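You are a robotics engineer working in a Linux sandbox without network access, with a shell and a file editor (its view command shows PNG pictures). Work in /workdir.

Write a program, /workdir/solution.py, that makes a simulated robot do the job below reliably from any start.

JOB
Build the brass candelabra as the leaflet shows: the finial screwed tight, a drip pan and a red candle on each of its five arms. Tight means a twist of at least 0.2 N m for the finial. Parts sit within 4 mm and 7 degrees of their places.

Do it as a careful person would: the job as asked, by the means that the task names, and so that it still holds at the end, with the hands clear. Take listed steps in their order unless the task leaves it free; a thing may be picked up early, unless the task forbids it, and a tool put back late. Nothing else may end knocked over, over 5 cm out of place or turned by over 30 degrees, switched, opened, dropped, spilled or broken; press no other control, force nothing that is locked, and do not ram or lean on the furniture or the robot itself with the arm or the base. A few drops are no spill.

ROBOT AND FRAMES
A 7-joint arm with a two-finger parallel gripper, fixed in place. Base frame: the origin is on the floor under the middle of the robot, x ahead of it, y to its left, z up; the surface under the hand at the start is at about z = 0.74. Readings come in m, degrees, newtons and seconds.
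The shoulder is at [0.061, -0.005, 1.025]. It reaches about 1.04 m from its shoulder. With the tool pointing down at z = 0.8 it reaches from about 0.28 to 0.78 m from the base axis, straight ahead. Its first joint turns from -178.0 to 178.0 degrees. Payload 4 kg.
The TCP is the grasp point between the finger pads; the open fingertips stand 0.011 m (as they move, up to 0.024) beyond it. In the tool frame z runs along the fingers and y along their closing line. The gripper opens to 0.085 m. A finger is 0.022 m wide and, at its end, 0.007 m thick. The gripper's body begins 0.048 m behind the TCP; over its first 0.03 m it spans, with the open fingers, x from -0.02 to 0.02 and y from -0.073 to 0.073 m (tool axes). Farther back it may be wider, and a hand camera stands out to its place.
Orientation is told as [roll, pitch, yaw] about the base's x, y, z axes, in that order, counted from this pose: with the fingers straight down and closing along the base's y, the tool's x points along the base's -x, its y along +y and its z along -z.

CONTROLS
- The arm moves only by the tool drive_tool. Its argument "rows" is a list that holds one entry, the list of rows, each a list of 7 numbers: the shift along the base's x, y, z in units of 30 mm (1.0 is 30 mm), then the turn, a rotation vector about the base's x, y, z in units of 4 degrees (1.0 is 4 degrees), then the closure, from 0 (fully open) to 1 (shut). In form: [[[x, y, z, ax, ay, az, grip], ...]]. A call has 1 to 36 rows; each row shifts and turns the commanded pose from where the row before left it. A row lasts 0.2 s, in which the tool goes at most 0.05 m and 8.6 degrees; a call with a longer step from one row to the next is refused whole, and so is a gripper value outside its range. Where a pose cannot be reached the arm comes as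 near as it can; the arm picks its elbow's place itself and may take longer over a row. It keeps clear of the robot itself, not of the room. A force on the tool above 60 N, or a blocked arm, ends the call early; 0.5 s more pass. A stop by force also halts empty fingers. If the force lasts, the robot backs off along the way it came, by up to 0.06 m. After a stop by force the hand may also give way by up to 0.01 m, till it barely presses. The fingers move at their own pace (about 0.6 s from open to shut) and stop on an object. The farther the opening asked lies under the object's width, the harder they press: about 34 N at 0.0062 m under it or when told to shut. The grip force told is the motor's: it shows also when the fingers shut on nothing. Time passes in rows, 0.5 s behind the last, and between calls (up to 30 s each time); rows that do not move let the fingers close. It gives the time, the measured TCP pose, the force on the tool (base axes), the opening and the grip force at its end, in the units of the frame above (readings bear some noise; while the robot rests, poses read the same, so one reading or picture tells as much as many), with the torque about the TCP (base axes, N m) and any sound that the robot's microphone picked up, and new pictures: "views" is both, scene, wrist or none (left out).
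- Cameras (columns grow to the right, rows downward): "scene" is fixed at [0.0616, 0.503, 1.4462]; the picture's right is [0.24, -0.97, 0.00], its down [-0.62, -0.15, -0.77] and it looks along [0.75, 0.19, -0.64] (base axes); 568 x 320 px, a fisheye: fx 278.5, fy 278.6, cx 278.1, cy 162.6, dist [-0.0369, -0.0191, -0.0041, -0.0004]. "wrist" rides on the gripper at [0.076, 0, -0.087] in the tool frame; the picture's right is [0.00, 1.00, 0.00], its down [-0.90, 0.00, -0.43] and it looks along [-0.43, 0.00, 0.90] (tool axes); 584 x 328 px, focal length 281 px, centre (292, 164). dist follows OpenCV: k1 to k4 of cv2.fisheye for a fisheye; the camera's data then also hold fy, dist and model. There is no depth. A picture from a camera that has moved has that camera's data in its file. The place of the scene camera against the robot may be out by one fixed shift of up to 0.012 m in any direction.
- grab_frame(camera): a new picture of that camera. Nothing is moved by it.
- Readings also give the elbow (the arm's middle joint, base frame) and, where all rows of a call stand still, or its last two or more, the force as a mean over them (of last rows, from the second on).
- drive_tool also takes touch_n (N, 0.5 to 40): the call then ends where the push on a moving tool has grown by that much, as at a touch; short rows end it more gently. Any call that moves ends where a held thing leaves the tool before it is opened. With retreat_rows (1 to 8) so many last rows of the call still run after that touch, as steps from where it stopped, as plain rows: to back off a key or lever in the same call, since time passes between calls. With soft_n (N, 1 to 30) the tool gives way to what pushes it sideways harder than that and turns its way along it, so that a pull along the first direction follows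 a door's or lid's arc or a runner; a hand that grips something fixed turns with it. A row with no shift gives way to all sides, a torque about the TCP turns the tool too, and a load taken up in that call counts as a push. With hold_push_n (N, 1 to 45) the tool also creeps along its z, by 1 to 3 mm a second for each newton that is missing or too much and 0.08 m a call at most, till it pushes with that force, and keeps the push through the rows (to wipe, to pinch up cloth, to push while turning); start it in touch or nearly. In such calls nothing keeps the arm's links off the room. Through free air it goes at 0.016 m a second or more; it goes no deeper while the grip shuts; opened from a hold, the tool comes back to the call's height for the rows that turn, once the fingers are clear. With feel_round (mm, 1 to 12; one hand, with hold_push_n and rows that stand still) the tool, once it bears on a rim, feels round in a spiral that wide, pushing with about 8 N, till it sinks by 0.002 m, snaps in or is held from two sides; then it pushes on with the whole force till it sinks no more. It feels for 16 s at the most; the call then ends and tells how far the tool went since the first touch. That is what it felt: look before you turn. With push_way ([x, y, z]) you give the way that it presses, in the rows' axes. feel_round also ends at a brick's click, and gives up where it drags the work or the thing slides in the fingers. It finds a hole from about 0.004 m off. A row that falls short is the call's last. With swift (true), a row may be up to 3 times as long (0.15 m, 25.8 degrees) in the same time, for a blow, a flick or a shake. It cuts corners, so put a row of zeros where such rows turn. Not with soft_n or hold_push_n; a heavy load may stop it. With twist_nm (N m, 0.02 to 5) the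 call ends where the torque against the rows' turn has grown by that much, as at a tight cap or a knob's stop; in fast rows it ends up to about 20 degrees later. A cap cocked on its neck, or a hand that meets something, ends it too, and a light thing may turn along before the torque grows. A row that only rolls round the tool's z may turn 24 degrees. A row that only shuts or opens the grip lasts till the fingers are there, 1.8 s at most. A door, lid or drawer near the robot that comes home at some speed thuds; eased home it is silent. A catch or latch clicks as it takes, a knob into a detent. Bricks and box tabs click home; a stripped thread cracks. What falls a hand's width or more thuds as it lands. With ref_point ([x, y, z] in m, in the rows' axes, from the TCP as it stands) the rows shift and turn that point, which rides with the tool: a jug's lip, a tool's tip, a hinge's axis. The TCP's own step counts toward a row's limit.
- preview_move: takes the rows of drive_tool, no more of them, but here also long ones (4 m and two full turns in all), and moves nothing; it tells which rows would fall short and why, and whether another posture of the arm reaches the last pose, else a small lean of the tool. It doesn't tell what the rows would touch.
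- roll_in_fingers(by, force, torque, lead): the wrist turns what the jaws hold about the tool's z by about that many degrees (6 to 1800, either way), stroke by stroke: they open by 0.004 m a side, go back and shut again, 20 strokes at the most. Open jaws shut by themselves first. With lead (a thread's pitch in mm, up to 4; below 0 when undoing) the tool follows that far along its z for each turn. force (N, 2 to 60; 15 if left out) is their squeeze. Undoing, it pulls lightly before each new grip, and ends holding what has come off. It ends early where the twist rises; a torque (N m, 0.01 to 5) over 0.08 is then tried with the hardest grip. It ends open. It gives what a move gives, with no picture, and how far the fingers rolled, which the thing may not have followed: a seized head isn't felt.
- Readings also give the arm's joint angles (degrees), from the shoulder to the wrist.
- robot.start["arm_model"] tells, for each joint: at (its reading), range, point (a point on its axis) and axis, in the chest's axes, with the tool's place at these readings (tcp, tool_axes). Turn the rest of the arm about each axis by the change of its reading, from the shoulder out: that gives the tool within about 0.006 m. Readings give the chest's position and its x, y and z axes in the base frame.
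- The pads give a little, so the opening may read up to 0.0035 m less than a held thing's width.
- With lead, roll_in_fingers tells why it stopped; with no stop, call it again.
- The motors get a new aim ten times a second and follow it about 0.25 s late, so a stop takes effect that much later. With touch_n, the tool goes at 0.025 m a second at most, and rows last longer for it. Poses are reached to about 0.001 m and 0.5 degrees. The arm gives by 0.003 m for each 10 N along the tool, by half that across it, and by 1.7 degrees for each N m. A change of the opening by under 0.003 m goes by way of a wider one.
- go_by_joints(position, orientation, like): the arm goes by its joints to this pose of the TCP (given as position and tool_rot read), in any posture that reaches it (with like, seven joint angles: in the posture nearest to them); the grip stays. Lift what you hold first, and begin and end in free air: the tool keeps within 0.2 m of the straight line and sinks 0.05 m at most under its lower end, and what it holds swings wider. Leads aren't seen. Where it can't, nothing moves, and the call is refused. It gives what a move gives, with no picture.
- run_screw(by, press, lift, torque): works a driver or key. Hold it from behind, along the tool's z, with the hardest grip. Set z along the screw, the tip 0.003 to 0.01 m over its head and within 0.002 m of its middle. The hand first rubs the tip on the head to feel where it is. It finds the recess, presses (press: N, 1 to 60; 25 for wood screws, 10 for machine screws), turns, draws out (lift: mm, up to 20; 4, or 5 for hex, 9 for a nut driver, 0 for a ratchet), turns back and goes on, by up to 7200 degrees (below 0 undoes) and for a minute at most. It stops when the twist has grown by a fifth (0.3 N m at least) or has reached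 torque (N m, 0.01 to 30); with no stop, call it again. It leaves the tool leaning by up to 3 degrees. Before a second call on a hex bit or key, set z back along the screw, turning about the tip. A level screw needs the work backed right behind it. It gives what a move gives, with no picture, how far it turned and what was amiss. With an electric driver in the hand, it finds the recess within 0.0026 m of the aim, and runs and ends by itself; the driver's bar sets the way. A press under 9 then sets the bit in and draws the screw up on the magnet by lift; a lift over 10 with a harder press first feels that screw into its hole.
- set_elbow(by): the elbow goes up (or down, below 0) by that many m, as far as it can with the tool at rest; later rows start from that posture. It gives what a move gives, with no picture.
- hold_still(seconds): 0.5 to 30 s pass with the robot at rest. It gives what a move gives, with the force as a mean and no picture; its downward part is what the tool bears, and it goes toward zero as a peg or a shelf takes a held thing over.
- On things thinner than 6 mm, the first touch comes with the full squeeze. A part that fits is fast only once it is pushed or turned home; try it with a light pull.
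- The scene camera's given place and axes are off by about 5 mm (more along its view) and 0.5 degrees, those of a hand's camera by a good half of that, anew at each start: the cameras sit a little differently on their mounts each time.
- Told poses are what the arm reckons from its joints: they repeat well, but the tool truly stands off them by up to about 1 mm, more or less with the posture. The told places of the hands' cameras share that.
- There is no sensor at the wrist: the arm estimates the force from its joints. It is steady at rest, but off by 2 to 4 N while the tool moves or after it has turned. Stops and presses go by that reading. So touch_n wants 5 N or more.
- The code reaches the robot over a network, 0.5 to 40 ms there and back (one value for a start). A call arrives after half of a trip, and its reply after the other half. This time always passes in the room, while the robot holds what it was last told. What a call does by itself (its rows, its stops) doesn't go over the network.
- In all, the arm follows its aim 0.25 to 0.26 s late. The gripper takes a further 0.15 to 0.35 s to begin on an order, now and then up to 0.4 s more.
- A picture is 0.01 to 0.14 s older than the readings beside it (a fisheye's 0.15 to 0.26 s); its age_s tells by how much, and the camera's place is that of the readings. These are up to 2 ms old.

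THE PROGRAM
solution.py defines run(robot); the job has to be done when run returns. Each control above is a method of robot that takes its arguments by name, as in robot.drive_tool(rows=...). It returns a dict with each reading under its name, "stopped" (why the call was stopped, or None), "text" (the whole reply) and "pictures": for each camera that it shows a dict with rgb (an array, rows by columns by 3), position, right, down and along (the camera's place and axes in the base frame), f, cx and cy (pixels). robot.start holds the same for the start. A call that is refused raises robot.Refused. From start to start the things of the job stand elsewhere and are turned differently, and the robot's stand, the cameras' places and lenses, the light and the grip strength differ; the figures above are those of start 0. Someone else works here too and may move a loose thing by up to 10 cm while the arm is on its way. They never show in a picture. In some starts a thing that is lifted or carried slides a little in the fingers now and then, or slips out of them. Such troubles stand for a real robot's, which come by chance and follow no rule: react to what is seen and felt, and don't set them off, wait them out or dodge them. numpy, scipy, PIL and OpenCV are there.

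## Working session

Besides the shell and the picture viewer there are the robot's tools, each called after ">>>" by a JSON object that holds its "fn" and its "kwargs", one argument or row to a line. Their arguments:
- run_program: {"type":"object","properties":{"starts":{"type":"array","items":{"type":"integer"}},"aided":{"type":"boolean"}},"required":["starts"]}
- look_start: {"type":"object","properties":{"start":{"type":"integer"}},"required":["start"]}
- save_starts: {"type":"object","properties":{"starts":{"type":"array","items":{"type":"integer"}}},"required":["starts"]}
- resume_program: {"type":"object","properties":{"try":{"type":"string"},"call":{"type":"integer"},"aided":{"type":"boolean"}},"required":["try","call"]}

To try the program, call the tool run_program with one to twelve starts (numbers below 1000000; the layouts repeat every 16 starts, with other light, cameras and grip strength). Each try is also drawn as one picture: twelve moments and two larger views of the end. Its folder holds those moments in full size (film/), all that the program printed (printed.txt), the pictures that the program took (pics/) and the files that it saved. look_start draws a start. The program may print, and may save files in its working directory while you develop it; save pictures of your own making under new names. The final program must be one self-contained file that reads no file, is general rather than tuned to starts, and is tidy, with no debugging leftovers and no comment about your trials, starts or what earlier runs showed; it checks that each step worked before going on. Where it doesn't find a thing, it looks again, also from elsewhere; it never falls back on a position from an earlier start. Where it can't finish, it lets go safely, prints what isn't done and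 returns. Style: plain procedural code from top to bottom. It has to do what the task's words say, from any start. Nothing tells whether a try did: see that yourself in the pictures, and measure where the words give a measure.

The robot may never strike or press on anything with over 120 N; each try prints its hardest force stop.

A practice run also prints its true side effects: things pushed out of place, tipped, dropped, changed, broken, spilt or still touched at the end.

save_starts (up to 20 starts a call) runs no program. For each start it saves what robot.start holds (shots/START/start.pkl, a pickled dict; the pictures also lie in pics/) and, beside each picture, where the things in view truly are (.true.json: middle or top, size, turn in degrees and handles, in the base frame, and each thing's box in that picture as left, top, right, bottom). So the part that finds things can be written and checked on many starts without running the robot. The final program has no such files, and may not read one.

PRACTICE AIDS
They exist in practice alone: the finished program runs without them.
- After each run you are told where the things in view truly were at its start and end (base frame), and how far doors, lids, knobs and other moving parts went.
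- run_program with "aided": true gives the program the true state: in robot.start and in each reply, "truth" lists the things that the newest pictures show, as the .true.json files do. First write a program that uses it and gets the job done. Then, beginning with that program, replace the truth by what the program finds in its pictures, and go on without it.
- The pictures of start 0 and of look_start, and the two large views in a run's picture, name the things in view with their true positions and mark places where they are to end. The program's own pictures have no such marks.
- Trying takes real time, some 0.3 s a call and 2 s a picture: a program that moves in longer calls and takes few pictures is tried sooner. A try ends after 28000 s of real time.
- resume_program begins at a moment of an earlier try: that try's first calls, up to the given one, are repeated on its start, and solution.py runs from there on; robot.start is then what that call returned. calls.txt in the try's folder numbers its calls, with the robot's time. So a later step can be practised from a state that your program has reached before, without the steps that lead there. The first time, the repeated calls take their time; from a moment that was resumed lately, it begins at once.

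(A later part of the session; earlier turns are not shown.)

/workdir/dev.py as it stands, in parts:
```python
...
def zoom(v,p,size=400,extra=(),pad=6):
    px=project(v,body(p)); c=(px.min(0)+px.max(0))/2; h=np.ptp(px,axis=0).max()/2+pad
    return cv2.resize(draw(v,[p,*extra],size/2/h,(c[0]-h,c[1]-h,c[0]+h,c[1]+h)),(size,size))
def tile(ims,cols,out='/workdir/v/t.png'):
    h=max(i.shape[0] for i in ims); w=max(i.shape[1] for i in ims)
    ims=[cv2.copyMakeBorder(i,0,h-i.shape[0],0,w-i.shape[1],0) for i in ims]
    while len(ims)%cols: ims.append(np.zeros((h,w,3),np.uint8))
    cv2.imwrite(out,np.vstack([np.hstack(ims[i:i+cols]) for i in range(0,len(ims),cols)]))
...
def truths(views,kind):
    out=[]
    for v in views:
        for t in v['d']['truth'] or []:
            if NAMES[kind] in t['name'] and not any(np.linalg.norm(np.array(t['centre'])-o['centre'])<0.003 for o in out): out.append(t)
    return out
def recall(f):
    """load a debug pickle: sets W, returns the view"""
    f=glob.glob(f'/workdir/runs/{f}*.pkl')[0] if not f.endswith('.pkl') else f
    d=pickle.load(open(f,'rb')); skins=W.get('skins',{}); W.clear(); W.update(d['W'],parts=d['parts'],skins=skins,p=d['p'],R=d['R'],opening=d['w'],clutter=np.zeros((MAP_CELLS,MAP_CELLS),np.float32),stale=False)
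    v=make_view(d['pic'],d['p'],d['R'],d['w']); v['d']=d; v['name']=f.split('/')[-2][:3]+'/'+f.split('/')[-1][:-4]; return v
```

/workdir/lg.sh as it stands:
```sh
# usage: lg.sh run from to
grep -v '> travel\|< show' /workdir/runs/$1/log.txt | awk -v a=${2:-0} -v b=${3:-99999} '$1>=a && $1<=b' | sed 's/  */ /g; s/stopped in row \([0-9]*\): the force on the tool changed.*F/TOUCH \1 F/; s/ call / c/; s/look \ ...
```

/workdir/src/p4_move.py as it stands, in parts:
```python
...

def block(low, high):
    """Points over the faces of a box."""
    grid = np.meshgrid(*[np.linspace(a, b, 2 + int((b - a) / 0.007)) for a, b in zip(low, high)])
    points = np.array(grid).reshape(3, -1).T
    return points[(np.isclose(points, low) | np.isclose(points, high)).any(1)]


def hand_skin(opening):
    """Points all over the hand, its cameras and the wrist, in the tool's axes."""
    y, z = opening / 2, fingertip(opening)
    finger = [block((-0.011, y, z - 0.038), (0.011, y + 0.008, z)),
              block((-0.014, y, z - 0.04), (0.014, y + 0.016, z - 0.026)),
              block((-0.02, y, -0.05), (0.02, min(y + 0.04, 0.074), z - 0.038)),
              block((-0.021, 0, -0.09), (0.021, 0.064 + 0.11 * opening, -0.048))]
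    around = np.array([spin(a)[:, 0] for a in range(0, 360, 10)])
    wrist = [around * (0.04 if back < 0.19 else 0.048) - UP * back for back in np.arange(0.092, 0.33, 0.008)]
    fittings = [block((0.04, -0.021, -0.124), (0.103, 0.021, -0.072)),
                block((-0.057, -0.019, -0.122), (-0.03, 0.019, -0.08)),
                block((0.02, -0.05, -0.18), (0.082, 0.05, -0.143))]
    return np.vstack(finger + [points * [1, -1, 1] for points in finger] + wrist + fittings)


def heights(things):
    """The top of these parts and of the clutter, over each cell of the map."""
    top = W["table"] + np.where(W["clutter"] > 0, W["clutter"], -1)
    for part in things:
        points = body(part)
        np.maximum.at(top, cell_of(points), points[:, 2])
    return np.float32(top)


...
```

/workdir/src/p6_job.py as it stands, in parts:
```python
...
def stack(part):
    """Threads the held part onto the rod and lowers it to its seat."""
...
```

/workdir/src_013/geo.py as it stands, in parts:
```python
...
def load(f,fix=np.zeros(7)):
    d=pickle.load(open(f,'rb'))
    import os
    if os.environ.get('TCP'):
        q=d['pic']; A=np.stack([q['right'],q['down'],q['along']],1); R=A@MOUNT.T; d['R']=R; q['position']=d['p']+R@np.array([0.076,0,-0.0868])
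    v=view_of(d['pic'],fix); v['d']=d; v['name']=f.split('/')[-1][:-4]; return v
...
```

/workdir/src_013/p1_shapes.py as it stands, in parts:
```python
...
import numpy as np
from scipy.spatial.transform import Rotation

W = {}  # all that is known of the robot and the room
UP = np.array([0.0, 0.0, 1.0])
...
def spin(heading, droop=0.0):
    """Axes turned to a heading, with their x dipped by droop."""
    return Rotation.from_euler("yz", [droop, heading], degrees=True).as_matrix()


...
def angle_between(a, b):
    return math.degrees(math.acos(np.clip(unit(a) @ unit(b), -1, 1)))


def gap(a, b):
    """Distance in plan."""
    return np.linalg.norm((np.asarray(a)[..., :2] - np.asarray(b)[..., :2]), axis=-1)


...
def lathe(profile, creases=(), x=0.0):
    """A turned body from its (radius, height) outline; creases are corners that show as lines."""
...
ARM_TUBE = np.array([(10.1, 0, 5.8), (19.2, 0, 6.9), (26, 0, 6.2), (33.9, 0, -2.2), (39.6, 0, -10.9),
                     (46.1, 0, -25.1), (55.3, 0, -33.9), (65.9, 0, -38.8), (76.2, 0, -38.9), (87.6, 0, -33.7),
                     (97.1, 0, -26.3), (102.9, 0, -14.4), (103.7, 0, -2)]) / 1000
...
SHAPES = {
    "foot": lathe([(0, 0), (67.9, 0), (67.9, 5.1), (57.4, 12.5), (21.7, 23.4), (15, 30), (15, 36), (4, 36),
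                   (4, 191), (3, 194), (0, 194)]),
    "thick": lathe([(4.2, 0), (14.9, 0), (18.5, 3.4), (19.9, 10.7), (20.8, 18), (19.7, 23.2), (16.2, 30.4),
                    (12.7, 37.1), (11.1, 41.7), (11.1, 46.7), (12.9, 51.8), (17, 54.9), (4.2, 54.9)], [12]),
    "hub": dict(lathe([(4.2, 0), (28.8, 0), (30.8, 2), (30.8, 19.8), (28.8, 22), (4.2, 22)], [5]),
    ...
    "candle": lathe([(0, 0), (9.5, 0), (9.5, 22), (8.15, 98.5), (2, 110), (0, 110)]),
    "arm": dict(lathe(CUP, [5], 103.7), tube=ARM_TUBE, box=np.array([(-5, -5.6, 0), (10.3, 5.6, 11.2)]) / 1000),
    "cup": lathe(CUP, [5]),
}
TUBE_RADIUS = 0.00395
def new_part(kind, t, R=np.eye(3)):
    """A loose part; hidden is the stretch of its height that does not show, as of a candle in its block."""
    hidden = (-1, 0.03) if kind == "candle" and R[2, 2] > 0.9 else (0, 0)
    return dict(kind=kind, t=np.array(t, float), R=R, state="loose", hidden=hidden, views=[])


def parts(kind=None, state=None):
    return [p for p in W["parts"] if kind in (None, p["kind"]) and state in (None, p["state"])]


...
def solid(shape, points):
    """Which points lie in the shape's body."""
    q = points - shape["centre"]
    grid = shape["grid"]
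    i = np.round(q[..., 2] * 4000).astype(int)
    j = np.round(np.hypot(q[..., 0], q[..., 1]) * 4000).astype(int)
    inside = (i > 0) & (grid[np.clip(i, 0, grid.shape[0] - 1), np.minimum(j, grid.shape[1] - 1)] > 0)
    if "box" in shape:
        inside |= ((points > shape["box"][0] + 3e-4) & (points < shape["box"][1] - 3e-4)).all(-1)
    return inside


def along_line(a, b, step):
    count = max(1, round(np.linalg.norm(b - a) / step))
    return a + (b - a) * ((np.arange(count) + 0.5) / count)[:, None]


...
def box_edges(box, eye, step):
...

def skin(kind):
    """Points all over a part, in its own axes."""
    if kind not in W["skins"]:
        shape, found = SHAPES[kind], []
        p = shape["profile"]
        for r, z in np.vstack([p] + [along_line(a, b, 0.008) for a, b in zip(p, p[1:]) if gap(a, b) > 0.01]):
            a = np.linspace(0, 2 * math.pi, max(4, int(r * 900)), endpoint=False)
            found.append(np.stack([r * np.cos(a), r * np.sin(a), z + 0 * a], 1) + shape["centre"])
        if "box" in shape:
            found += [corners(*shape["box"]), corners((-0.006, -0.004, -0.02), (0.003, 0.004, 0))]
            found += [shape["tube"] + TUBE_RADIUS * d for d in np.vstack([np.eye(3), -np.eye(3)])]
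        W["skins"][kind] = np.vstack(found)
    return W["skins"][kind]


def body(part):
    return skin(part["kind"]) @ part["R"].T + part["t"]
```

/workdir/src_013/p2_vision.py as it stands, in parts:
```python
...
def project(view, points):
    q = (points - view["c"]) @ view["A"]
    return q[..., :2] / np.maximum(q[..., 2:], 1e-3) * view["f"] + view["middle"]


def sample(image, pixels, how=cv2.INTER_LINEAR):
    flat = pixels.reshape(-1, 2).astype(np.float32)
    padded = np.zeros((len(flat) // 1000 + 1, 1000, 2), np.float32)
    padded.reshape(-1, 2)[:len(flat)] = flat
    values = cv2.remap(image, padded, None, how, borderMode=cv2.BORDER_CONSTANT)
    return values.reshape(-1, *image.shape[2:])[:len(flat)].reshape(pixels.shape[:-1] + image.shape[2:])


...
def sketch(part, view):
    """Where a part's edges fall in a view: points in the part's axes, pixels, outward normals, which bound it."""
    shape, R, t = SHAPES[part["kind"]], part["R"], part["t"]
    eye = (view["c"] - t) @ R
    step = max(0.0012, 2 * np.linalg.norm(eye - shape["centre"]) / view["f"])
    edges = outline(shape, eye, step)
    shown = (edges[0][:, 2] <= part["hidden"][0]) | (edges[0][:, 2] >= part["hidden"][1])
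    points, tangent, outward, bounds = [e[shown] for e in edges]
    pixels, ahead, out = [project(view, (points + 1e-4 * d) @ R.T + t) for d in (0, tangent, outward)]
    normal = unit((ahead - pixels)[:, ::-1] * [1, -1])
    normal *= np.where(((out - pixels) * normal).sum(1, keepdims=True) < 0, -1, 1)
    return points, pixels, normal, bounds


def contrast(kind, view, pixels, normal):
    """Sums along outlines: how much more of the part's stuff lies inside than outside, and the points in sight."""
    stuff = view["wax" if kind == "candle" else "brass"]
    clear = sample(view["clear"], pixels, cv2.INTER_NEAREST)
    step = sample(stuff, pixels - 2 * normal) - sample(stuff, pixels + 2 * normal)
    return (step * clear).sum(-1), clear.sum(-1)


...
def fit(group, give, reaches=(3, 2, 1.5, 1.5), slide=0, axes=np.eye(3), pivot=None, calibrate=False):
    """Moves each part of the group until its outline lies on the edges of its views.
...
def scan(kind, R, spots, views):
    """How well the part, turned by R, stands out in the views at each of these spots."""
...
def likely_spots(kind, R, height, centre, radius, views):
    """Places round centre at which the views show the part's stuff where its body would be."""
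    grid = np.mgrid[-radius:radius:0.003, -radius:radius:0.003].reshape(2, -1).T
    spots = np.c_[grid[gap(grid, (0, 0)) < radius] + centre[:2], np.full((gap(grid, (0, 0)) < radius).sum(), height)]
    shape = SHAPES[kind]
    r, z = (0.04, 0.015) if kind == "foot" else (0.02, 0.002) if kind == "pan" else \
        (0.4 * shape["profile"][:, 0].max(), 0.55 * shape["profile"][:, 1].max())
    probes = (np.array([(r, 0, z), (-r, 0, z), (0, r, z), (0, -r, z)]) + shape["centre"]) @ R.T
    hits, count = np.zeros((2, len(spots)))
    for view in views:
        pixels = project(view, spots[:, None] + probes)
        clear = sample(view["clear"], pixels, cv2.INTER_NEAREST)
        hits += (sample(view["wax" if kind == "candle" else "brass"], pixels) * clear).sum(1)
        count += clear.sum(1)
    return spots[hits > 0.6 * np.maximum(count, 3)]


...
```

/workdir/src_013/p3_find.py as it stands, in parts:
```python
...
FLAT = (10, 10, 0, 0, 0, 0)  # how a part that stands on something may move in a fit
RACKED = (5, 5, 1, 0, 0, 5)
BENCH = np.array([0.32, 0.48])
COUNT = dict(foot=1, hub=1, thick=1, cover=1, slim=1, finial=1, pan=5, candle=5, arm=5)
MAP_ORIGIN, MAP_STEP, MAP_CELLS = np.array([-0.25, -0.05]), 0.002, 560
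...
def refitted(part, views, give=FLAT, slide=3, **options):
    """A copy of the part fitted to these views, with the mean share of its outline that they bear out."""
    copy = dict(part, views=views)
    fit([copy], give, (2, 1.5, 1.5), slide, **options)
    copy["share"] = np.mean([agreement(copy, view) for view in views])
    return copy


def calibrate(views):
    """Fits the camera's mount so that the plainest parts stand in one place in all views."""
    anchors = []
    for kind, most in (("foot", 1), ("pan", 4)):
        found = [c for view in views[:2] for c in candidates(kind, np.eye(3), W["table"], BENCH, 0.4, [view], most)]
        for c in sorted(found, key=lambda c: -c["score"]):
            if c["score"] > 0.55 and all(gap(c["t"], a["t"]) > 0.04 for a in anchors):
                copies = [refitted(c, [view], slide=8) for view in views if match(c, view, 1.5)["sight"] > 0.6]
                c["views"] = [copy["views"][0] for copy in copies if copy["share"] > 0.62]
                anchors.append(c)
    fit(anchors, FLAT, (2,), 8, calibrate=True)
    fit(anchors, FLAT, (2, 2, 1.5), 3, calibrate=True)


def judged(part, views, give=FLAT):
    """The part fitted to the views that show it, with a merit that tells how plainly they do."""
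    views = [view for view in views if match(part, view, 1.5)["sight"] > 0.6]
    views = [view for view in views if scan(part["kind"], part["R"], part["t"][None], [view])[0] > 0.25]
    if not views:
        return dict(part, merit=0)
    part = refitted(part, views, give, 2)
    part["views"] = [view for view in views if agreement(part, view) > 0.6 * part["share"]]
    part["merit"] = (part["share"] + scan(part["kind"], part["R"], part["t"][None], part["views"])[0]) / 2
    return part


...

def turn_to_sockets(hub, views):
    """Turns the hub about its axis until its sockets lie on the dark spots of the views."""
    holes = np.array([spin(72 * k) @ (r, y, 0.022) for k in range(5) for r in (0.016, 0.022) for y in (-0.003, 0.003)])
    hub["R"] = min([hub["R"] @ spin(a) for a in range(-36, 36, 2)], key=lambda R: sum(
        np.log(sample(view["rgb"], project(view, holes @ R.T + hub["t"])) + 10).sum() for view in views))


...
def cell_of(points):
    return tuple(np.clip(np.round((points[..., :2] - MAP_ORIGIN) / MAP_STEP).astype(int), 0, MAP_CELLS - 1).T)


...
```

View /workdir/v/t.png

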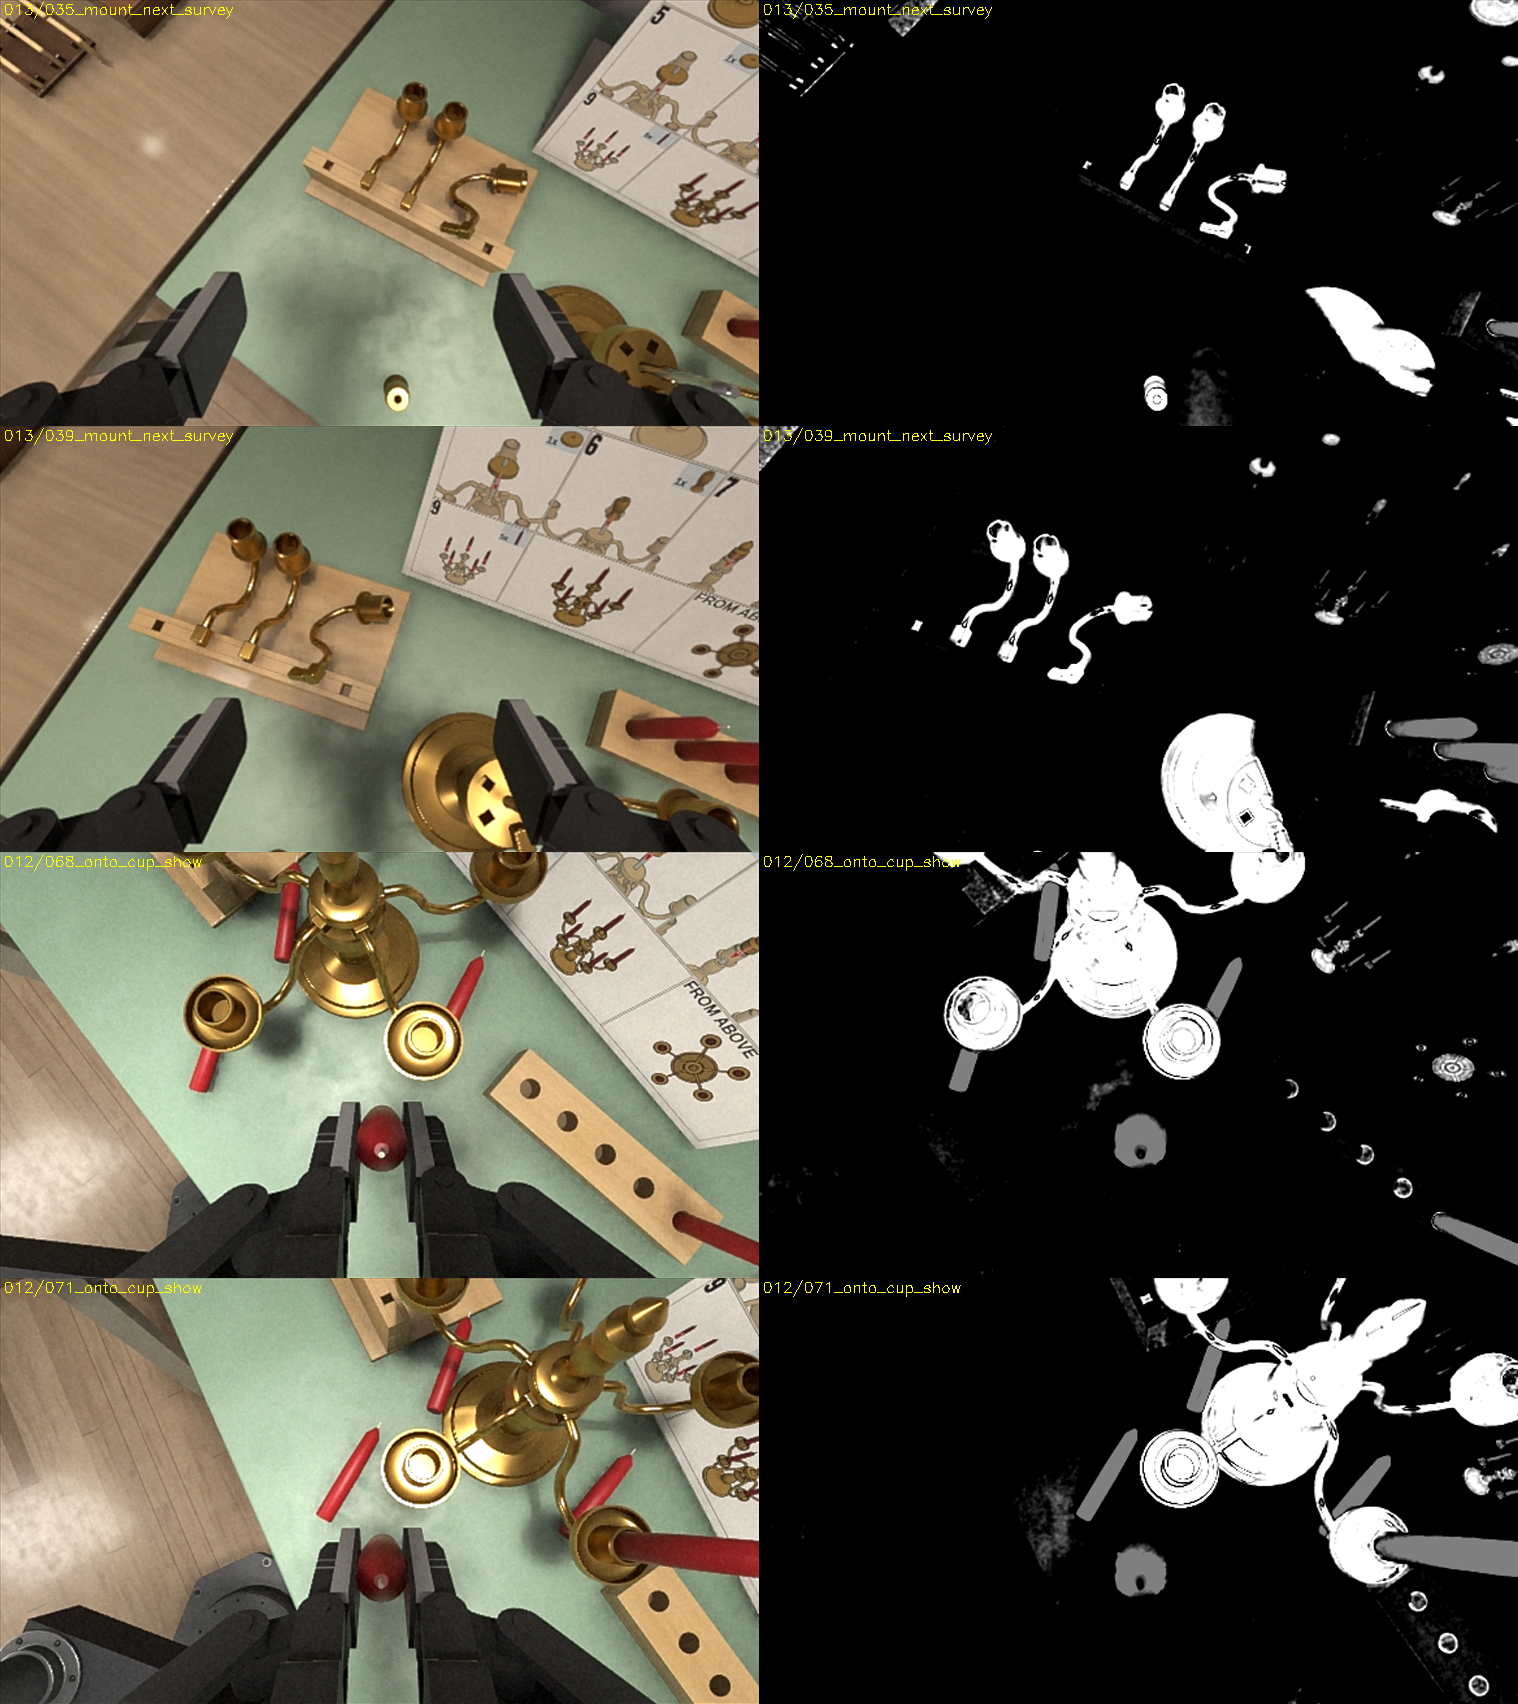

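```bash
cd /workdir; grep -h -B3 -A3 'went since' runs/013_start*/log.txt | grep 'went since' | cut -c1-200 | head -20; echo; grep -c '< enter' runs/013_start*/log.txt | tr '\n' ' '; echo; for s in 1 4 5 8; do awk '/> screw_on/,/< verify/' runs/013_start$s/log.txt | sed 's/  */ /g' | cut -c1-220; done; grep -h 'roll_in' runs/013_start1/calls.txt | cut -c1-300
```

```text
 214.6        # 111 the tool went since the first touch: [-0.0015, -0.0028, -0.0201] | stopped in row 2: it sank and bears again, or is held from two sides; the commanded pose is now the measured one 
 434.8        # 238 the tool went since the first touch: [0.0002, -0.0005, -0.0128] | stopped in row 2: it sank and bears again, or is held from two sides; the commanded pose is now the measured one F
 538.2        # 299 the tool went since the first touch: [-0.0003, -0.0008, -0.0035] | stopped in row 2: it sank and bears again, or is held from two sides; the commanded pose is now the measured one 
 448.6        # 255 the tool went since the first touch: [-0.0002, -0.0004, 0.0] | stopped in row 2: it sank and bears again, or is held from two sides; the commanded pose is now the measured one F [-
 986.1        # 484 the tool went since the first touch: [-0.0007, -0.0011, -0.0172] | stopped in row 2: it sank and bears again, or is held from two sides; the commanded pose is now the measured one 
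 185.9        # 95 the tool went since the first touch: [0.0068, 0.0063, -0.008] F [-1.7, -0.1, 0.9] w 0.012
 217.5        # 111 the tool went since the first touch: [0.0043, 0.0048, -0.0079] | stopped in row 2: it sank and bears again, or is held from two sides; the commanded pose is now the measured one F 
 372.9        # 208 the tool went since the first touch: [0.0016, -0.0041, -0.0029] | stopped in row 2: it sank and bears again, or is held from two sides; the commanded pose is now the measured one F
 474.3        # 265 the tool went since the first touch: [-0.0003, -0.0005, -0.0039] | stopped in row 2: it sank and bears again, or is held from two sides; the commanded pose is now the measured one 
 305.0        # 166 the tool went since the first touch: [0.0061, 0.0062, -0.0084] F [0.8, -2.0, 3.6] w 0.012
 342.3        # 192 the tool went since the first touch: [0.0001, 0.0001, -0.0002] | stopped in row 2: it sank and bears again, or is held from two sides; the commanded pose is now the measured one F 
 378.5        # 207 the tool went since the first touch: [-0.0006, 0.0008, -0.0004] F [-1.5, 0.8, -5.7] w 0.0075
 737.3        # 402 the tool went since the first touch: [-0.0005, -0.0002, -0.003] | stopped in row 2: it sank and bears again, or is held from two sides; the commanded pose is now the measured one F

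runs/013_start1/log.txt:20 runs/013_start10/log.txt:21 runs/013_start12/log.txt:20 runs/013_start13/log.txt:22 runs/013_start2/log.txt:9 runs/013_start3/log.txt:15 runs/013_start4/log.txt:20 runs/013_start5/log.txt:20 runs/013_start6/log.txt:7 runs/013_start7/log.txt:7 runs/013_start8/log.txt:20 runs/013_start9/log.txt:7 
 475.9 > screw_on finial
 475.9 > travel [286.7 473.3 981.5] h64/l0
 479.2 look 040_screw_on_show call 277 q [ 45 37 -36 74 21 76 -16]
 479.2 < study_hold 0.67 no truth hold [-1. 0.2 27.3] w 0.0269
 479.2 < find_rod [325.5 554.3 740.2] 0.89 err [ 0.5 -0.7 0.2] tilt 0.0/0 yaw 0.0/-36.0
 481.9 < settle miss [ 0.1 -0.2 0.2] F [0.7, 0.4, -0.9]
 483.0 < feel_to miss [-0.3 -0.8 -1.1] F [-1.2, -1.8, 1.0]
 483.0 < enter True miss [-0.3 -0.8 -5.1] F [-1.2, -1.8, 1.0]
 541.4 # 281 fingers rolled: 720.0 F [-0.7, 0.0, 0.2] w 0.0408
 602.1 # 282 fingers rolled: 720.0 F [0.9, -0.6, 1.2] w 0.0405
 662.5 # 283 fingers rolled: 720.0 F [-0.5, 0.4, 0.3] w 0.0399
 680.1 # 284 fingers rolled: 135.0 | stopped: the twist at the wrist rose to the torque asked for F [0.7, -1.0, 0.4] w 0.0388
 683.0 look 041_screw_on_verify call 287 q [ 69 46 10 48 -6 87 -103]
 683.0 < verify 0.65 [-0.9 0.4 0. ] no truth
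 496.2 > screw_on finial
 496.2 > travel [283.8 489.9 981.8] h65/l0
 499.5 look 046_screw_on_show call 290 q [ 78 35 23 72 -13 76 10]
 499.5 < study_hold 0.63 no truth hold [-0.8 0.4 27.5] w 0.026
 499.5 < find_rod [321.2 571.5 740.3] 0.87 err [ 0.2 -0.5 0.3] tilt 0.0/0 yaw 0.0/-57.0
 506.8 < settle miss [ 0.1 -0.3 0.1] F [-0.1, 1.0, -1.8]
 508.0 < feel_to miss [-0.8 -0.9 -1.3] F [-0.1, -4.9, -2.2]
 508.0 < enter True miss [-0.8 -0.9 -5.3] F [-0.1, -4.9, -2.2]
 557.8 # 298 fingers rolled: 720.0 F [0.3, -2.2, -0.7] w 0.0399
 625.7 # 299 fingers rolled: 720.0 F [1.4, -0.4, -0.4] w 0.0399
 686.7 # 300 fingers rolled: 720.0 F [0.4, -1.4, 0.0] w 0.0399
 703.9 # 301 fingers rolled: 120.0 | stopped: the twist at the wrist rose to the torque asked for F [1.0, -1.5, 0.3] w 0.0388
 707.0 look 047_screw_on_verify call 304 q [ 68 49 7 42 -3 90 -86]
 707.0 < verify 0.69 [-1.2 0.3 0. ] no truth
 453.3 > screw_on finial
 453.3 > travel [284.8 489.2 981.2] h65/l0
 460.7 look 038_screw_on_show call 257 q [64 34 -2 71 1 76 -1]
 460.7 < study_hold 0.61 no truth hold [-0.5 -0.3 27.3] w 0.0267
 460.7 < find_rod [322.5 571.1 739.9] 0.89 err [ 0.5 0.1 -0.1] tilt 0.0/0 yaw 0.0/-44.0
 468.1 < settle miss [ 0. -0.1 -0.2] F [0.0, 0.2, -1.0]
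 469.2 < feel_to miss [-0.4 -0.3 2. ] F [-0.5, -2.4, 1.7]
 474.3 # 265 the tool went since the first touch: [-0.0003, -0.0005, -0.0039] | stopped in row 2: it sank and bears again, or is held from two sides; the commanded pose is now the measured one F [0.7, -1.1, 0.7] w 0.0267
 474.3 < enter True miss [-0.6 -0.8 -5.8] F [0.7, -1.1, 0.7]
 533.4 # 266 fingers rolled: 720.0 F [1.6, -0.9, -0.1] w 0.0413
 592.3 # 267 fingers rolled: 720.0 F [0.5, -1.6, 0.7] w 0.0408
 652.5 # 268 fingers rolled: 720.0 F [0.7, -0.5, -1.1] w 0.04
 669.6 # 269 fingers rolled: 120.0 | stopped: the twist at the wrist rose to the torque asked for F [1.6, -1.6, 1.6] w 0.0392
 672.8 look 039_screw_on_verify call 272 q [ 68 49 6 42 -2 90 -81]
 672.8 < verify 0.61 [-0.6 0.2 0. ] no truth
 723.1 > screw_on finial
 723.1 > travel [286.2 454.2 982.8] h64/l0
 726.7 look 075_screw_on_show call 397 q [ 79 31 26 79 -13 73 11]
 726.7 < study_hold 0.72 no truth hold [-0.8 0.1 28.8] w 0.0264
 726.7 < find_rod [326.2 534.7 740. ] 0.88 err [ 0.2 0.7 -0. ] tilt 0.0/0 yaw -0.0/-43.0
 730.4 < settle miss [-0. -0.3 0.1] F [-0.1, -1.7, -2.2]
 731.6 < feel_to miss [-0.1 -0.2 2.2] F [0.2, -1.3, 3.6]
 737.3 # 402 the tool went since the first touch: [-0.0005, -0.0002, -0.003] | stopped in row 2: it sank and bears again, or is held from two sides; the commanded pose is now the measured one F [1.0, 1.6, 1.1] w 0.0264
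 737.3 < enter True miss [-0.8 -0.9 -5.2] F [1.0, 1.6, 1.1]
 786.8 # 403 fingers rolled: 720.0 F [2.1, 1.6, 0.7] w 0.0404
 846.6 # 404 fingers rolled: 710.0 F [2.1, 2.7, -0.4] w 0.04
 906.3 # 405 fingers rolled: 720.0 F [-0.4, 1.6, -0.7] w 0.04
 932.3 # 406 fingers rolled: 143.0 | stopped: the twist at the wrist rose to the torque asked for F [0.3, 1.1, 1.8] w 0.0392
 935.5 look 076_screw_on_verify call 409 q [ 66 42 6 54 -4 84 -88]
 935.5 < verify 0.61 [-1.1 -0.1 0. ] no truth
281 541.4 s roll_in_fingers
282 602.1 s roll_in_fingers
283 662.5 s roll_in_fingers
284 680.1 s roll_in_fingers
```

```bash
cd /workdir; grep -h '< verify' runs/013_start*/log.txt | awk '{print $4}' | sort -n | awk '{a[NR]=$1} END {print NR, a[1],a[2],a[3],a[5],a[10],a[20],a[int(NR/2)]}'; python - <<'E'
import pickle
s=pickle.load(open('/workdir/shots/0/start.pkl','rb')); print(s['arm_model']['range'])
E
sh lg.sh 013_start7 | grep -n 'pic02[345]'; sh lg.sh 013_start3 | grep 'pic01[56]';  sh lg.sh 013_start6 | grep -A4 'pic029'; sh lg.sh 013_start9 | tail -5
```

```text
117 0.38 0.39 0.39 0.51 0.55 0.61 0.76
[[-175.0, 175.0], [-126.0, 126.0], [-175.0, 175.0], [2.0, 145.0], [-175.0, 175.0], [-117.0, 117.0], [-175.0, 175.0]]
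102: 266.4 pic023 c145 q [ 68 21 -8 113 -88 -20 71]
107: 270.2 pic024 c148 q [ 86 44 -13 92 -98 -40 69]
112: 281.6 pic025 c156 q [ 86 16 -10 124 -89 -37 56]
 150.3 pic015 c75 q [ 97 39 -6 101 -101 -41 60]
 161.5 pic016 c83 q [ 91 18 -1 119 -93 -34 61]
 321.4 pic029 c181 q [ 90 41 -6 98 -94 -32 66]
 321.4 < confirm 0.82 err [-1. -0.5 0. ] tilt 3.8/4 yaw 51.9/52.0
 323.9 < feel_to miss [ 0.2 -0.1 -0.6] F [0.2, 0.5, 1.0]
 325.5 < close_on w 0.012 miss [ 0.3 -0.2 -0.3] F [0.6, 0.3, 1.2]
 328.1 > plug_in arm
 421.4 pic034 c244 q [ 70 20 -12 117 -85 -31 66]
 421.4 < find_hub 0.44 off rod [ 0.3 -0.9 91. ] err [0.4 1. 0.8] tilt 2.5/0 yaw -54.1/-53.0
 421.4 > mount_next cover
 421.4 > pick cover
 421.4 > flip_wrist False
```

```bash
cd /workdir; cat > ed.py <<'E'
def sub(f,a,b,n=1):
    f='/workdir/src/'+f; s=open(f).read(); assert s.count(a)>=1,(f,a); assert n==0 or s.count(a)==1,('many',f,a); open(f,'w').write(s.replace(a,b))
def cut(f,start,end,new):
    """replace from start (incl) to end (excl)"""
    f='/workdir/src/'+f; s=open(f).read(); i=s.index(start); j=s.index(end,i+1) if end else len(s); open(f,'w').write(s[:i]+new+s[j:])
E
python - <<'E'
from ed import *
sub('p1_shapes.py','''CUP = [''','''ARM_BLOCK = np.array([(-5, -5.6, 0), (10.3, 5.6, 11.2)]) / 1000
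ARM_PEG = np.array([(-6, -3.8, -20), (3, 3.8, 0)]) / 1000
CUP = [''')
sub('p1_shapes.py','''tube=ARM_TUBE, box=np.array([(-5, -5.6, 0), (10.3, 5.6, 11.2)]) / 1000),
''','''tube=ARM_TUBE, boxes=[ARM_BLOCK]),
    "free arm": dict(lathe(CUP, [5], 103.7), tube=ARM_TUBE, boxes=[ARM_BLOCK, ARM_PEG]),
''')
sub('p1_shapes.py','''    if "box" in shape:
        inside |= ((points > shape["box"][0] + 3e-4) & (points < shape["box"][1] - 3e-4)).all(-1)
''','''    for low, high in shape.get("boxes", ()):
        inside |= ((points > low + 3e-4) & (points < high - 3e-4)).all(-1)
''')
sub('p1_shapes.py','''    if "box" in shape:
        found += box_edges(shape["box"], eye, step)
''','''    if "tube" in shape:
        found += [edge for box in shape["boxes"] for edge in box_edges(box, eye, step)]
''')
cut('p1_shapes.py','def skin(kind):','def body(part)','''def block(low, high):
    """Points over the faces of a box."""
    grid = np.meshgrid(*[np.linspace(a, b, 2 + int((b - a) / 0.007)) for a, b in zip(low, high)])
    points = np.array(grid).reshape(3, -1).T
    return points[(np.isclose(points, low) | np.isclose(points, high)).any(1)]


def skin(kind):
    """Points all over a part, in its own axes."""
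    if kind not in W["skins"]:
        shape, found = SHAPES[kind], []
        p = shape["profile"]
        for r, z in np.vstack([p] + [along_line(a, b, 0.005) for a, b in zip(p, p[1:]) if gap(a, b) > 0.007]):
            a = np.linspace(0, 2 * math.pi, max(4, int(r * 1200)), endpoint=False)
            found.append(np.stack([r * np.cos(a), r * np.sin(a), z + 0 * a], 1) + shape["centre"])
        if kind == "arm":
            tube = np.vstack([along_line(a, b, 0.005) for a, b in zip(ARM_TUBE, ARM_TUBE[1:])])
            found += [block(*ARM_BLOCK), block(*ARM_PEG)]
            found += [tube + TUBE_RADIUS * d for d in np.vstack([np.eye(3), -np.eye(3)])]
        W["skins"][kind] = np.vstack(found)
    return W["skins"][kind]


def middle_of(kind):
    """The middle of a part's turned body, in its own axes."""
    heights = SHAPES[kind]["profile"][:, 1]
    return SHAPES[kind]["centre"] + UP * (heights.min() + heights.max()) / 2


''')
cut('p4_move.py','def block(low, high):','def hand_skin','')
sub('p2_vision.py','''    shape, R, t = SHAPES[part["kind"]], part["R"], part["t"]
    eye''','''    free = part["kind"] == "arm" and part["state"] in ("held", "fallen")
    shape, R, t = SHAPES["free arm" if free else part["kind"]], part["R"], part["t"]
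    eye''')
sub('p2_vision.py','''def contrast(kind, view, pixels, normal):''','''def stuff(kind, view):
    return view["wax" if kind == "candle" else "brass"]


def contrast(kind, view, pixels, normal):''')
sub('p2_vision.py','''    stuff = view["wax" if kind == "candle" else "brass"]
    clear = sample(view["clear"], pixels, cv2.INTER_NEAREST)
    step = sample(stuff, pixels - 2 * normal) - sample(stuff, pixels + 2 * normal)
''','''    clear = sample(view["clear"], pixels, cv2.INTER_NEAREST)
    step = sample(stuff(kind, view), pixels - 2 * normal) - sample(stuff(kind, view), pixels + 2 * normal)
''')
sub('p2_vision.py','''sample(view["wax" if kind == "candle" else "brass"], pixels)''','''sample(stuff(kind, view), pixels)''')
sub('p3_find.py','''def judged(part, views, give=FLAT):''','''def judged(part, views, give=FLAT, sight=0.6):''')
sub('p3_find.py','''["sight"] > 0.6]
    views = [view for view in views if scan''','''["sight"] > sight]
    views = [view for view in views if scan''')
sub('p3_find.py','''RACKED = (5, 5, 1, 0, 0, 5)
''','''RACKED = (5, 5, 1, 0, 0, 5)
FREE = (5, 5, 5, 10, 10, 10)
''')
sub('p3_find.py','''def turn_to_sockets(hub, views):''','''def without(things, view):
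    """The view with these parts masked out."""
    known = np.zeros_like(view["clear"])
    for part in things:
        points = body(part)
        depths = (points - view["c"]) @ view["A"][:, 2]
        for pixel, depth in zip(np.round(project(view, points)[depths > 0.04]).astype(int).tolist(), depths[depths > 0.04]):
            cv2.circle(known, pixel, math.ceil(0.0035 * view["f"] / depth), 1, -1)
    return dict(view, clear=view["clear"] * (1 - known))


def halved(view):
    """The view at half its size, for coarse searches."""
    maps = {name: cv2.pyrDown(view[name]) for name in ("brass", "wax")}
    return dict(view, clear=view["clear"][::2, ::2].copy(), f=view["f"] / 2, middle=view["middle"] / 2, **maps)


def carve(kind, centre, radius, step, views):
    """The points of the space over the table near centre at which all views show the stuff of this kind of part."""
    grid = np.mgrid[-radius:radius:step, -radius:radius:step, step / 2:0.2:step].reshape(3, -1).T
    points = grid + np.r_[centre[:2], W["table"]]
    hits, misses = np.zeros((2, len(points)))
    for view in views:
        pixels = project(view, points)
        hit = sample(stuff(kind, view) * view["clear"], pixels)
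        hits, misses = hits + hit, misses + sample(view["clear"], pixels) - hit
        keep = misses < 0.5 + 0.15 * len(views)
        points, hits, misses = points[keep], hits[keep], misses[keep]
    return points[(hits > 1.6) & (hits > 3 * misses) & (W["clutter"][cell_of(points)] < 0.1)]


def heaps(kind, cloud, most):
    """The middles of the thickest heaps of the cloud that are as large as the part's turned body, with their counts."""
    size, found = 1.1 * np.linalg.norm(SHAPES[kind]["profile"].max(0) * [1, 0.5]), []
    while len(cloud) > 5 and len(found) < most:
        spot = cloud[cKDTree(cloud).query_ball_point(cloud, 0.018, return_length=True).argmax()]
        for _ in range(6):
            near = np.linalg.norm(cloud - spot, axis=1) < size
            spot = cloud[near].mean(0)
        found.append((spot, near.sum()))
        cloud = cloud[np.linalg.norm(cloud - spot, axis=1) > size + 0.01]
    return found


def find_tumbled(kind, spot, views):
    """The part of this kind that lies near spot in whatever way, with its merit."""
    middle, coarse = middle_of(kind), [halved(view) for view in views]
    turns = [spin(heading, tilt) for tilt in range(0, 181, 12)
             for heading in np.arange(0, 360, 360 / max(1, round(30 * math.sin(math.radians(tilt)))))]
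    if kind == "arm":
        turns = np.array([R @ spin(a) for R in turns for a in range(0, 360, 8)])
        line = spot + np.einsum("nij,kj->nki", turns, np.vstack([ARM_TUBE, ARM_PEG.mean(0), middle + UP * 0.012]) - middle)
        turns = turns[np.argsort(-sum(sample(v["brass"] * v["clear"], project(v, line)).sum(1) for v in coarse))[:100]]
    shifts, guesses = np.mgrid[-3:4, -3:4, -3:4].reshape(3, -1).T * 0.004, []
    for R in turns:
        score = scan(kind, R, spot + shifts - R @ middle, coarse)
        guesses.append((score.max(), R, spot + shifts[score.argmax()]))
    found = []
    for _, R, centre in sorted(guesses, key=lambda guess: -guess[0])[:5]:
        part = refitted(dict(new_part(kind, centre - R @ middle, R), state="fallen"), views, FREE, 3, pivot=centre)
        for R in [part["R"]] + [part["R"] @ spin(0, 180)] * (kind != "arm"):
            line = part["t"] + part["R"] @ middle + np.outer(np.arange(-0.03, 0.03, 0.001), R[:, 2]) - R @ middle
            guess = dict(new_part(kind, line[scan(kind, R, line, views).argmax()], R), state="fallen")
            found.append(judged(guess, views, FREE, 0.3))
    return max(found, key=lambda part: part["merit"] - 0.1 * (body(part)[:, 2].min() < W["table"] - 0.003))


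def turn_to_sockets(hub, views):''')
sub('p1_shapes.py','''from scipy.spatial.transform''','''from scipy.spatial import cKDTree
from scipy.spatial.transform''')
E
cat > t11.py <<'E'
from dev import *
vs=[recall(f'013_start6/{n:03d}') for n in range(30,41)]
v=recall('013_start6/041'); vs=[dict(x) for x in vs]
print([(p['kind'],p['state']) for p in parts() if p['kind']=='arm'])
t0=time.time(); ms=[without(parts(),x) for x in vs]; print(time.time()-t0)
cloud=carve('arm',BENCH,0.5,0.005,ms); print(len(cloud),time.time()-t0)
hs=heaps('arm',cloud,8); print(hs)
spot=[h for h in hs if h[0][0]<0.25 and h[0][1]>0.65][0][0]
near=[m for m in ms if sample(m['clear'],project(m,spot[None]))[0]>0.5]; print([m['name'] for m in near])
spot=heaps('arm',carve('arm',spot,0.07,0.003,near),1)[0][0]; print(spot*1000)
a=find_tumbled('arm',spot,near); print(a['merit'],a['share'],a['t'],angle_between(a['R'][:,2],UP),time.time()-t0)
print([t for t in truths(vs,'arm') if t['tilt']>20], a['t']+a['R']@(.0575,0,-.006))
tile([zoom(m,a,500) for m in near],3)
E
python t11.py
```

```text
[('arm', 'mounted'), ('arm', 'mounted'), ('arm', 'loose'), ('arm', 'loose')]
0.09532380104064941
635 1.7952892780303955
[(array([0.25, 0.71, 0.77]), np.int64(306)), (array([0.18, 0.66, 0.8 ]), np.int64(102)), (array([0.45, 0.63, 0.76]), np.int64(36)), (array([0.2 , 0.71, 0.76]), np.int64(36)), (array([0.25, 0.69, 0.8 ]), np.int64(24)), (array([0.4 , 0.76, 0.86]), np.int64(13)), (array([0.44, 0.75, 0.89]), np.int64(9)), (array([0.57, 0.54, 0.79]), np.int64(7))]
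['013/033_mount_next_survey', '013/034_mount_next_survey', '013/035_mount_next_survey', '013/038_mount_next_survey', '013/039_mount_next_survey', '013/040_mount_next_survey']
[243.65 707.94 769.89]
0.5435809377348721 0.519812761342345 [0.18 0.65 0.81] 52.62841748089878 9.173693180084229
[{'name': 'candelabra arm', 'centre': [0.211, 0.69, 0.78], 'size': [0.127, 0.036, 0.077], 'yaw': 41.0, 'tilt': 60, 'foot_top_z': [0.718, 0.843]}] [0.21 0.69 0.78]
```

View /workdir/v/t.png

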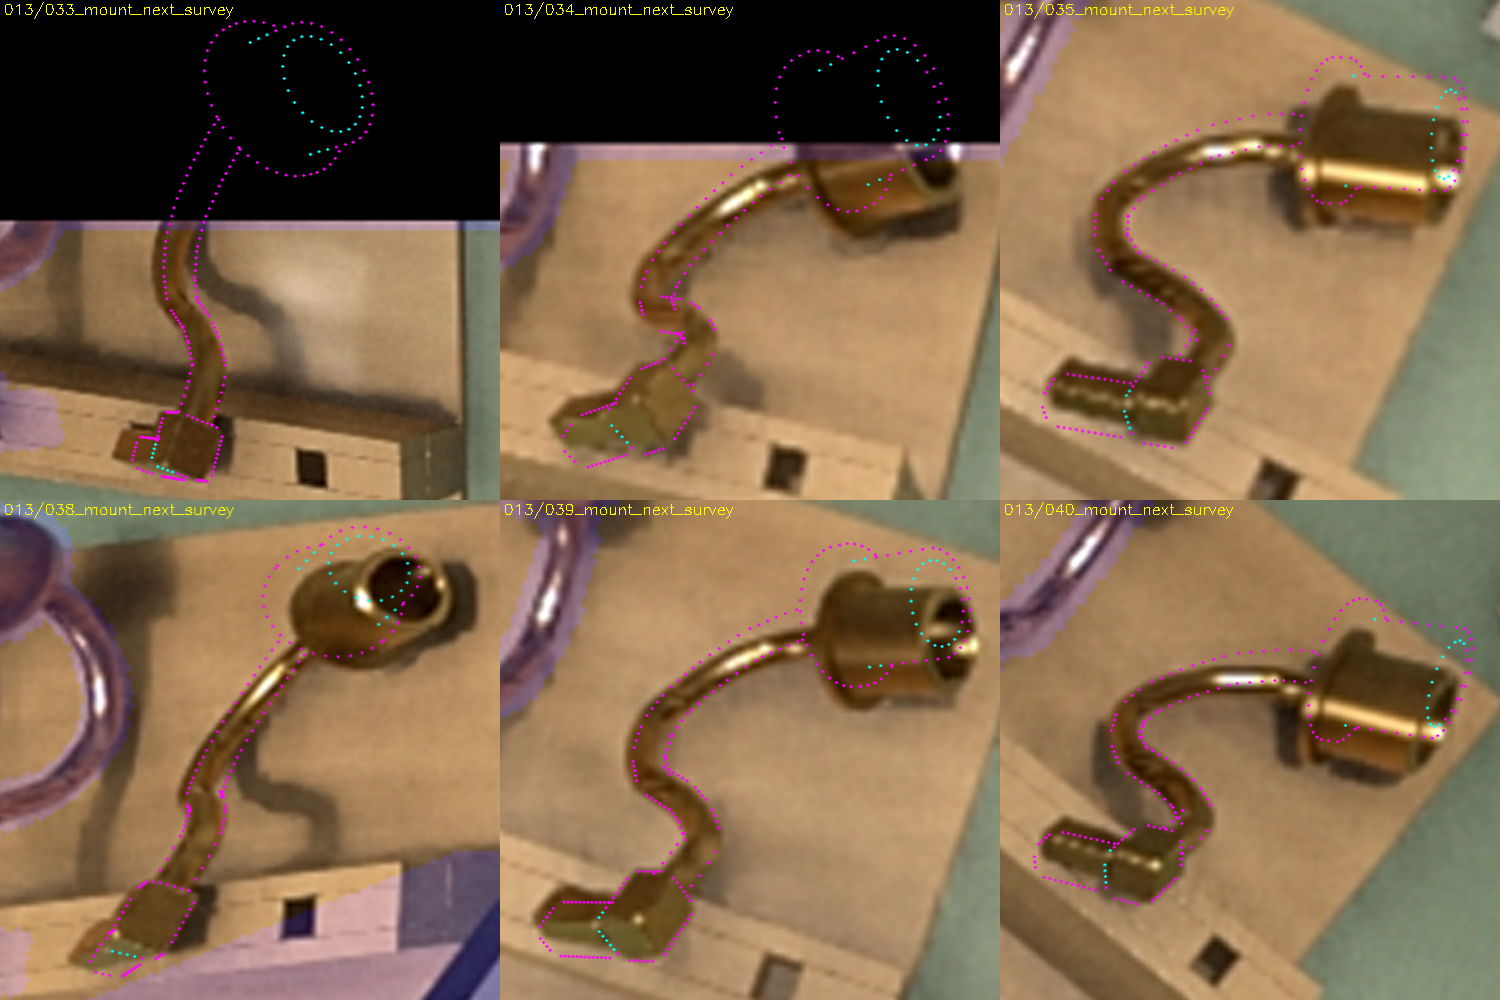

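```bash
cd /workdir; python - <<'E'
from ed import *
cut('p3_find.py','def halved(view):','def carve','''def halved(kind, view):
    """The view at half its size, with nothing in it but the stuff of this kind of part; for coarse searches."""
    shadow = cv2.pyrDown(stuff(kind, view))
    return dict(view, brass=shadow, wax=shadow, rgb=np.dstack([100 * shadow] * 3), clear=view["clear"][::2, ::2].copy(),
                f=view["f"] / 2, middle=view["middle"] / 2)


''')
sub('p3_find.py','[halved(view) for view in views]','[halved(kind, view) for view in views]')
sub('p3_find.py','''        part = refitted(dict(new_part(kind, centre - R @ middle, R), state="fallen"), views, FREE, 3, pivot=centre)
''','''        part = dict(new_part(kind, centre - R @ middle, R), state="fallen", views=coarse)
        fit([part], FREE, (6, 5, 4, 3, 2), pivot=centre)
''')
E
python t11.py
```

```text
[('arm', 'mounted'), ('arm', 'mounted'), ('arm', 'loose'), ('arm', 'loose')]
0.10033750534057617
635 1.4841837882995605
[(array([0.25, 0.71, 0.77]), np.int64(306)), (array([0.18, 0.66, 0.8 ]), np.int64(102)), (array([0.45, 0.63, 0.76]), np.int64(36)), (array([0.2 , 0.71, 0.76]), np.int64(36)), (array([0.25, 0.69, 0.8 ]), np.int64(24)), (array([0.4 , 0.76, 0.86]), np.int64(13)), (array([0.44, 0.75, 0.89]), np.int64(9)), (array([0.57, 0.54, 0.79]), np.int64(7))]
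['013/033_mount_next_survey', '013/034_mount_next_survey', '013/035_mount_next_survey', '013/038_mount_next_survey', '013/039_mount_next_survey', '013/040_mount_next_survey']
[243.65 707.94 769.89]
0.8267889341847852 0.8336544960449522 [0.18 0.65 0.81] 60.56766558332307 8.48846983909607
[{'name': 'candelabra arm', 'centre': [0.211, 0.69, 0.78], 'size': [0.127, 0.036, 0.077], 'yaw': 41.0, 'tilt': 60, 'foot_top_z': [0.718, 0.843]}] [0.21 0.69 0.78]
```

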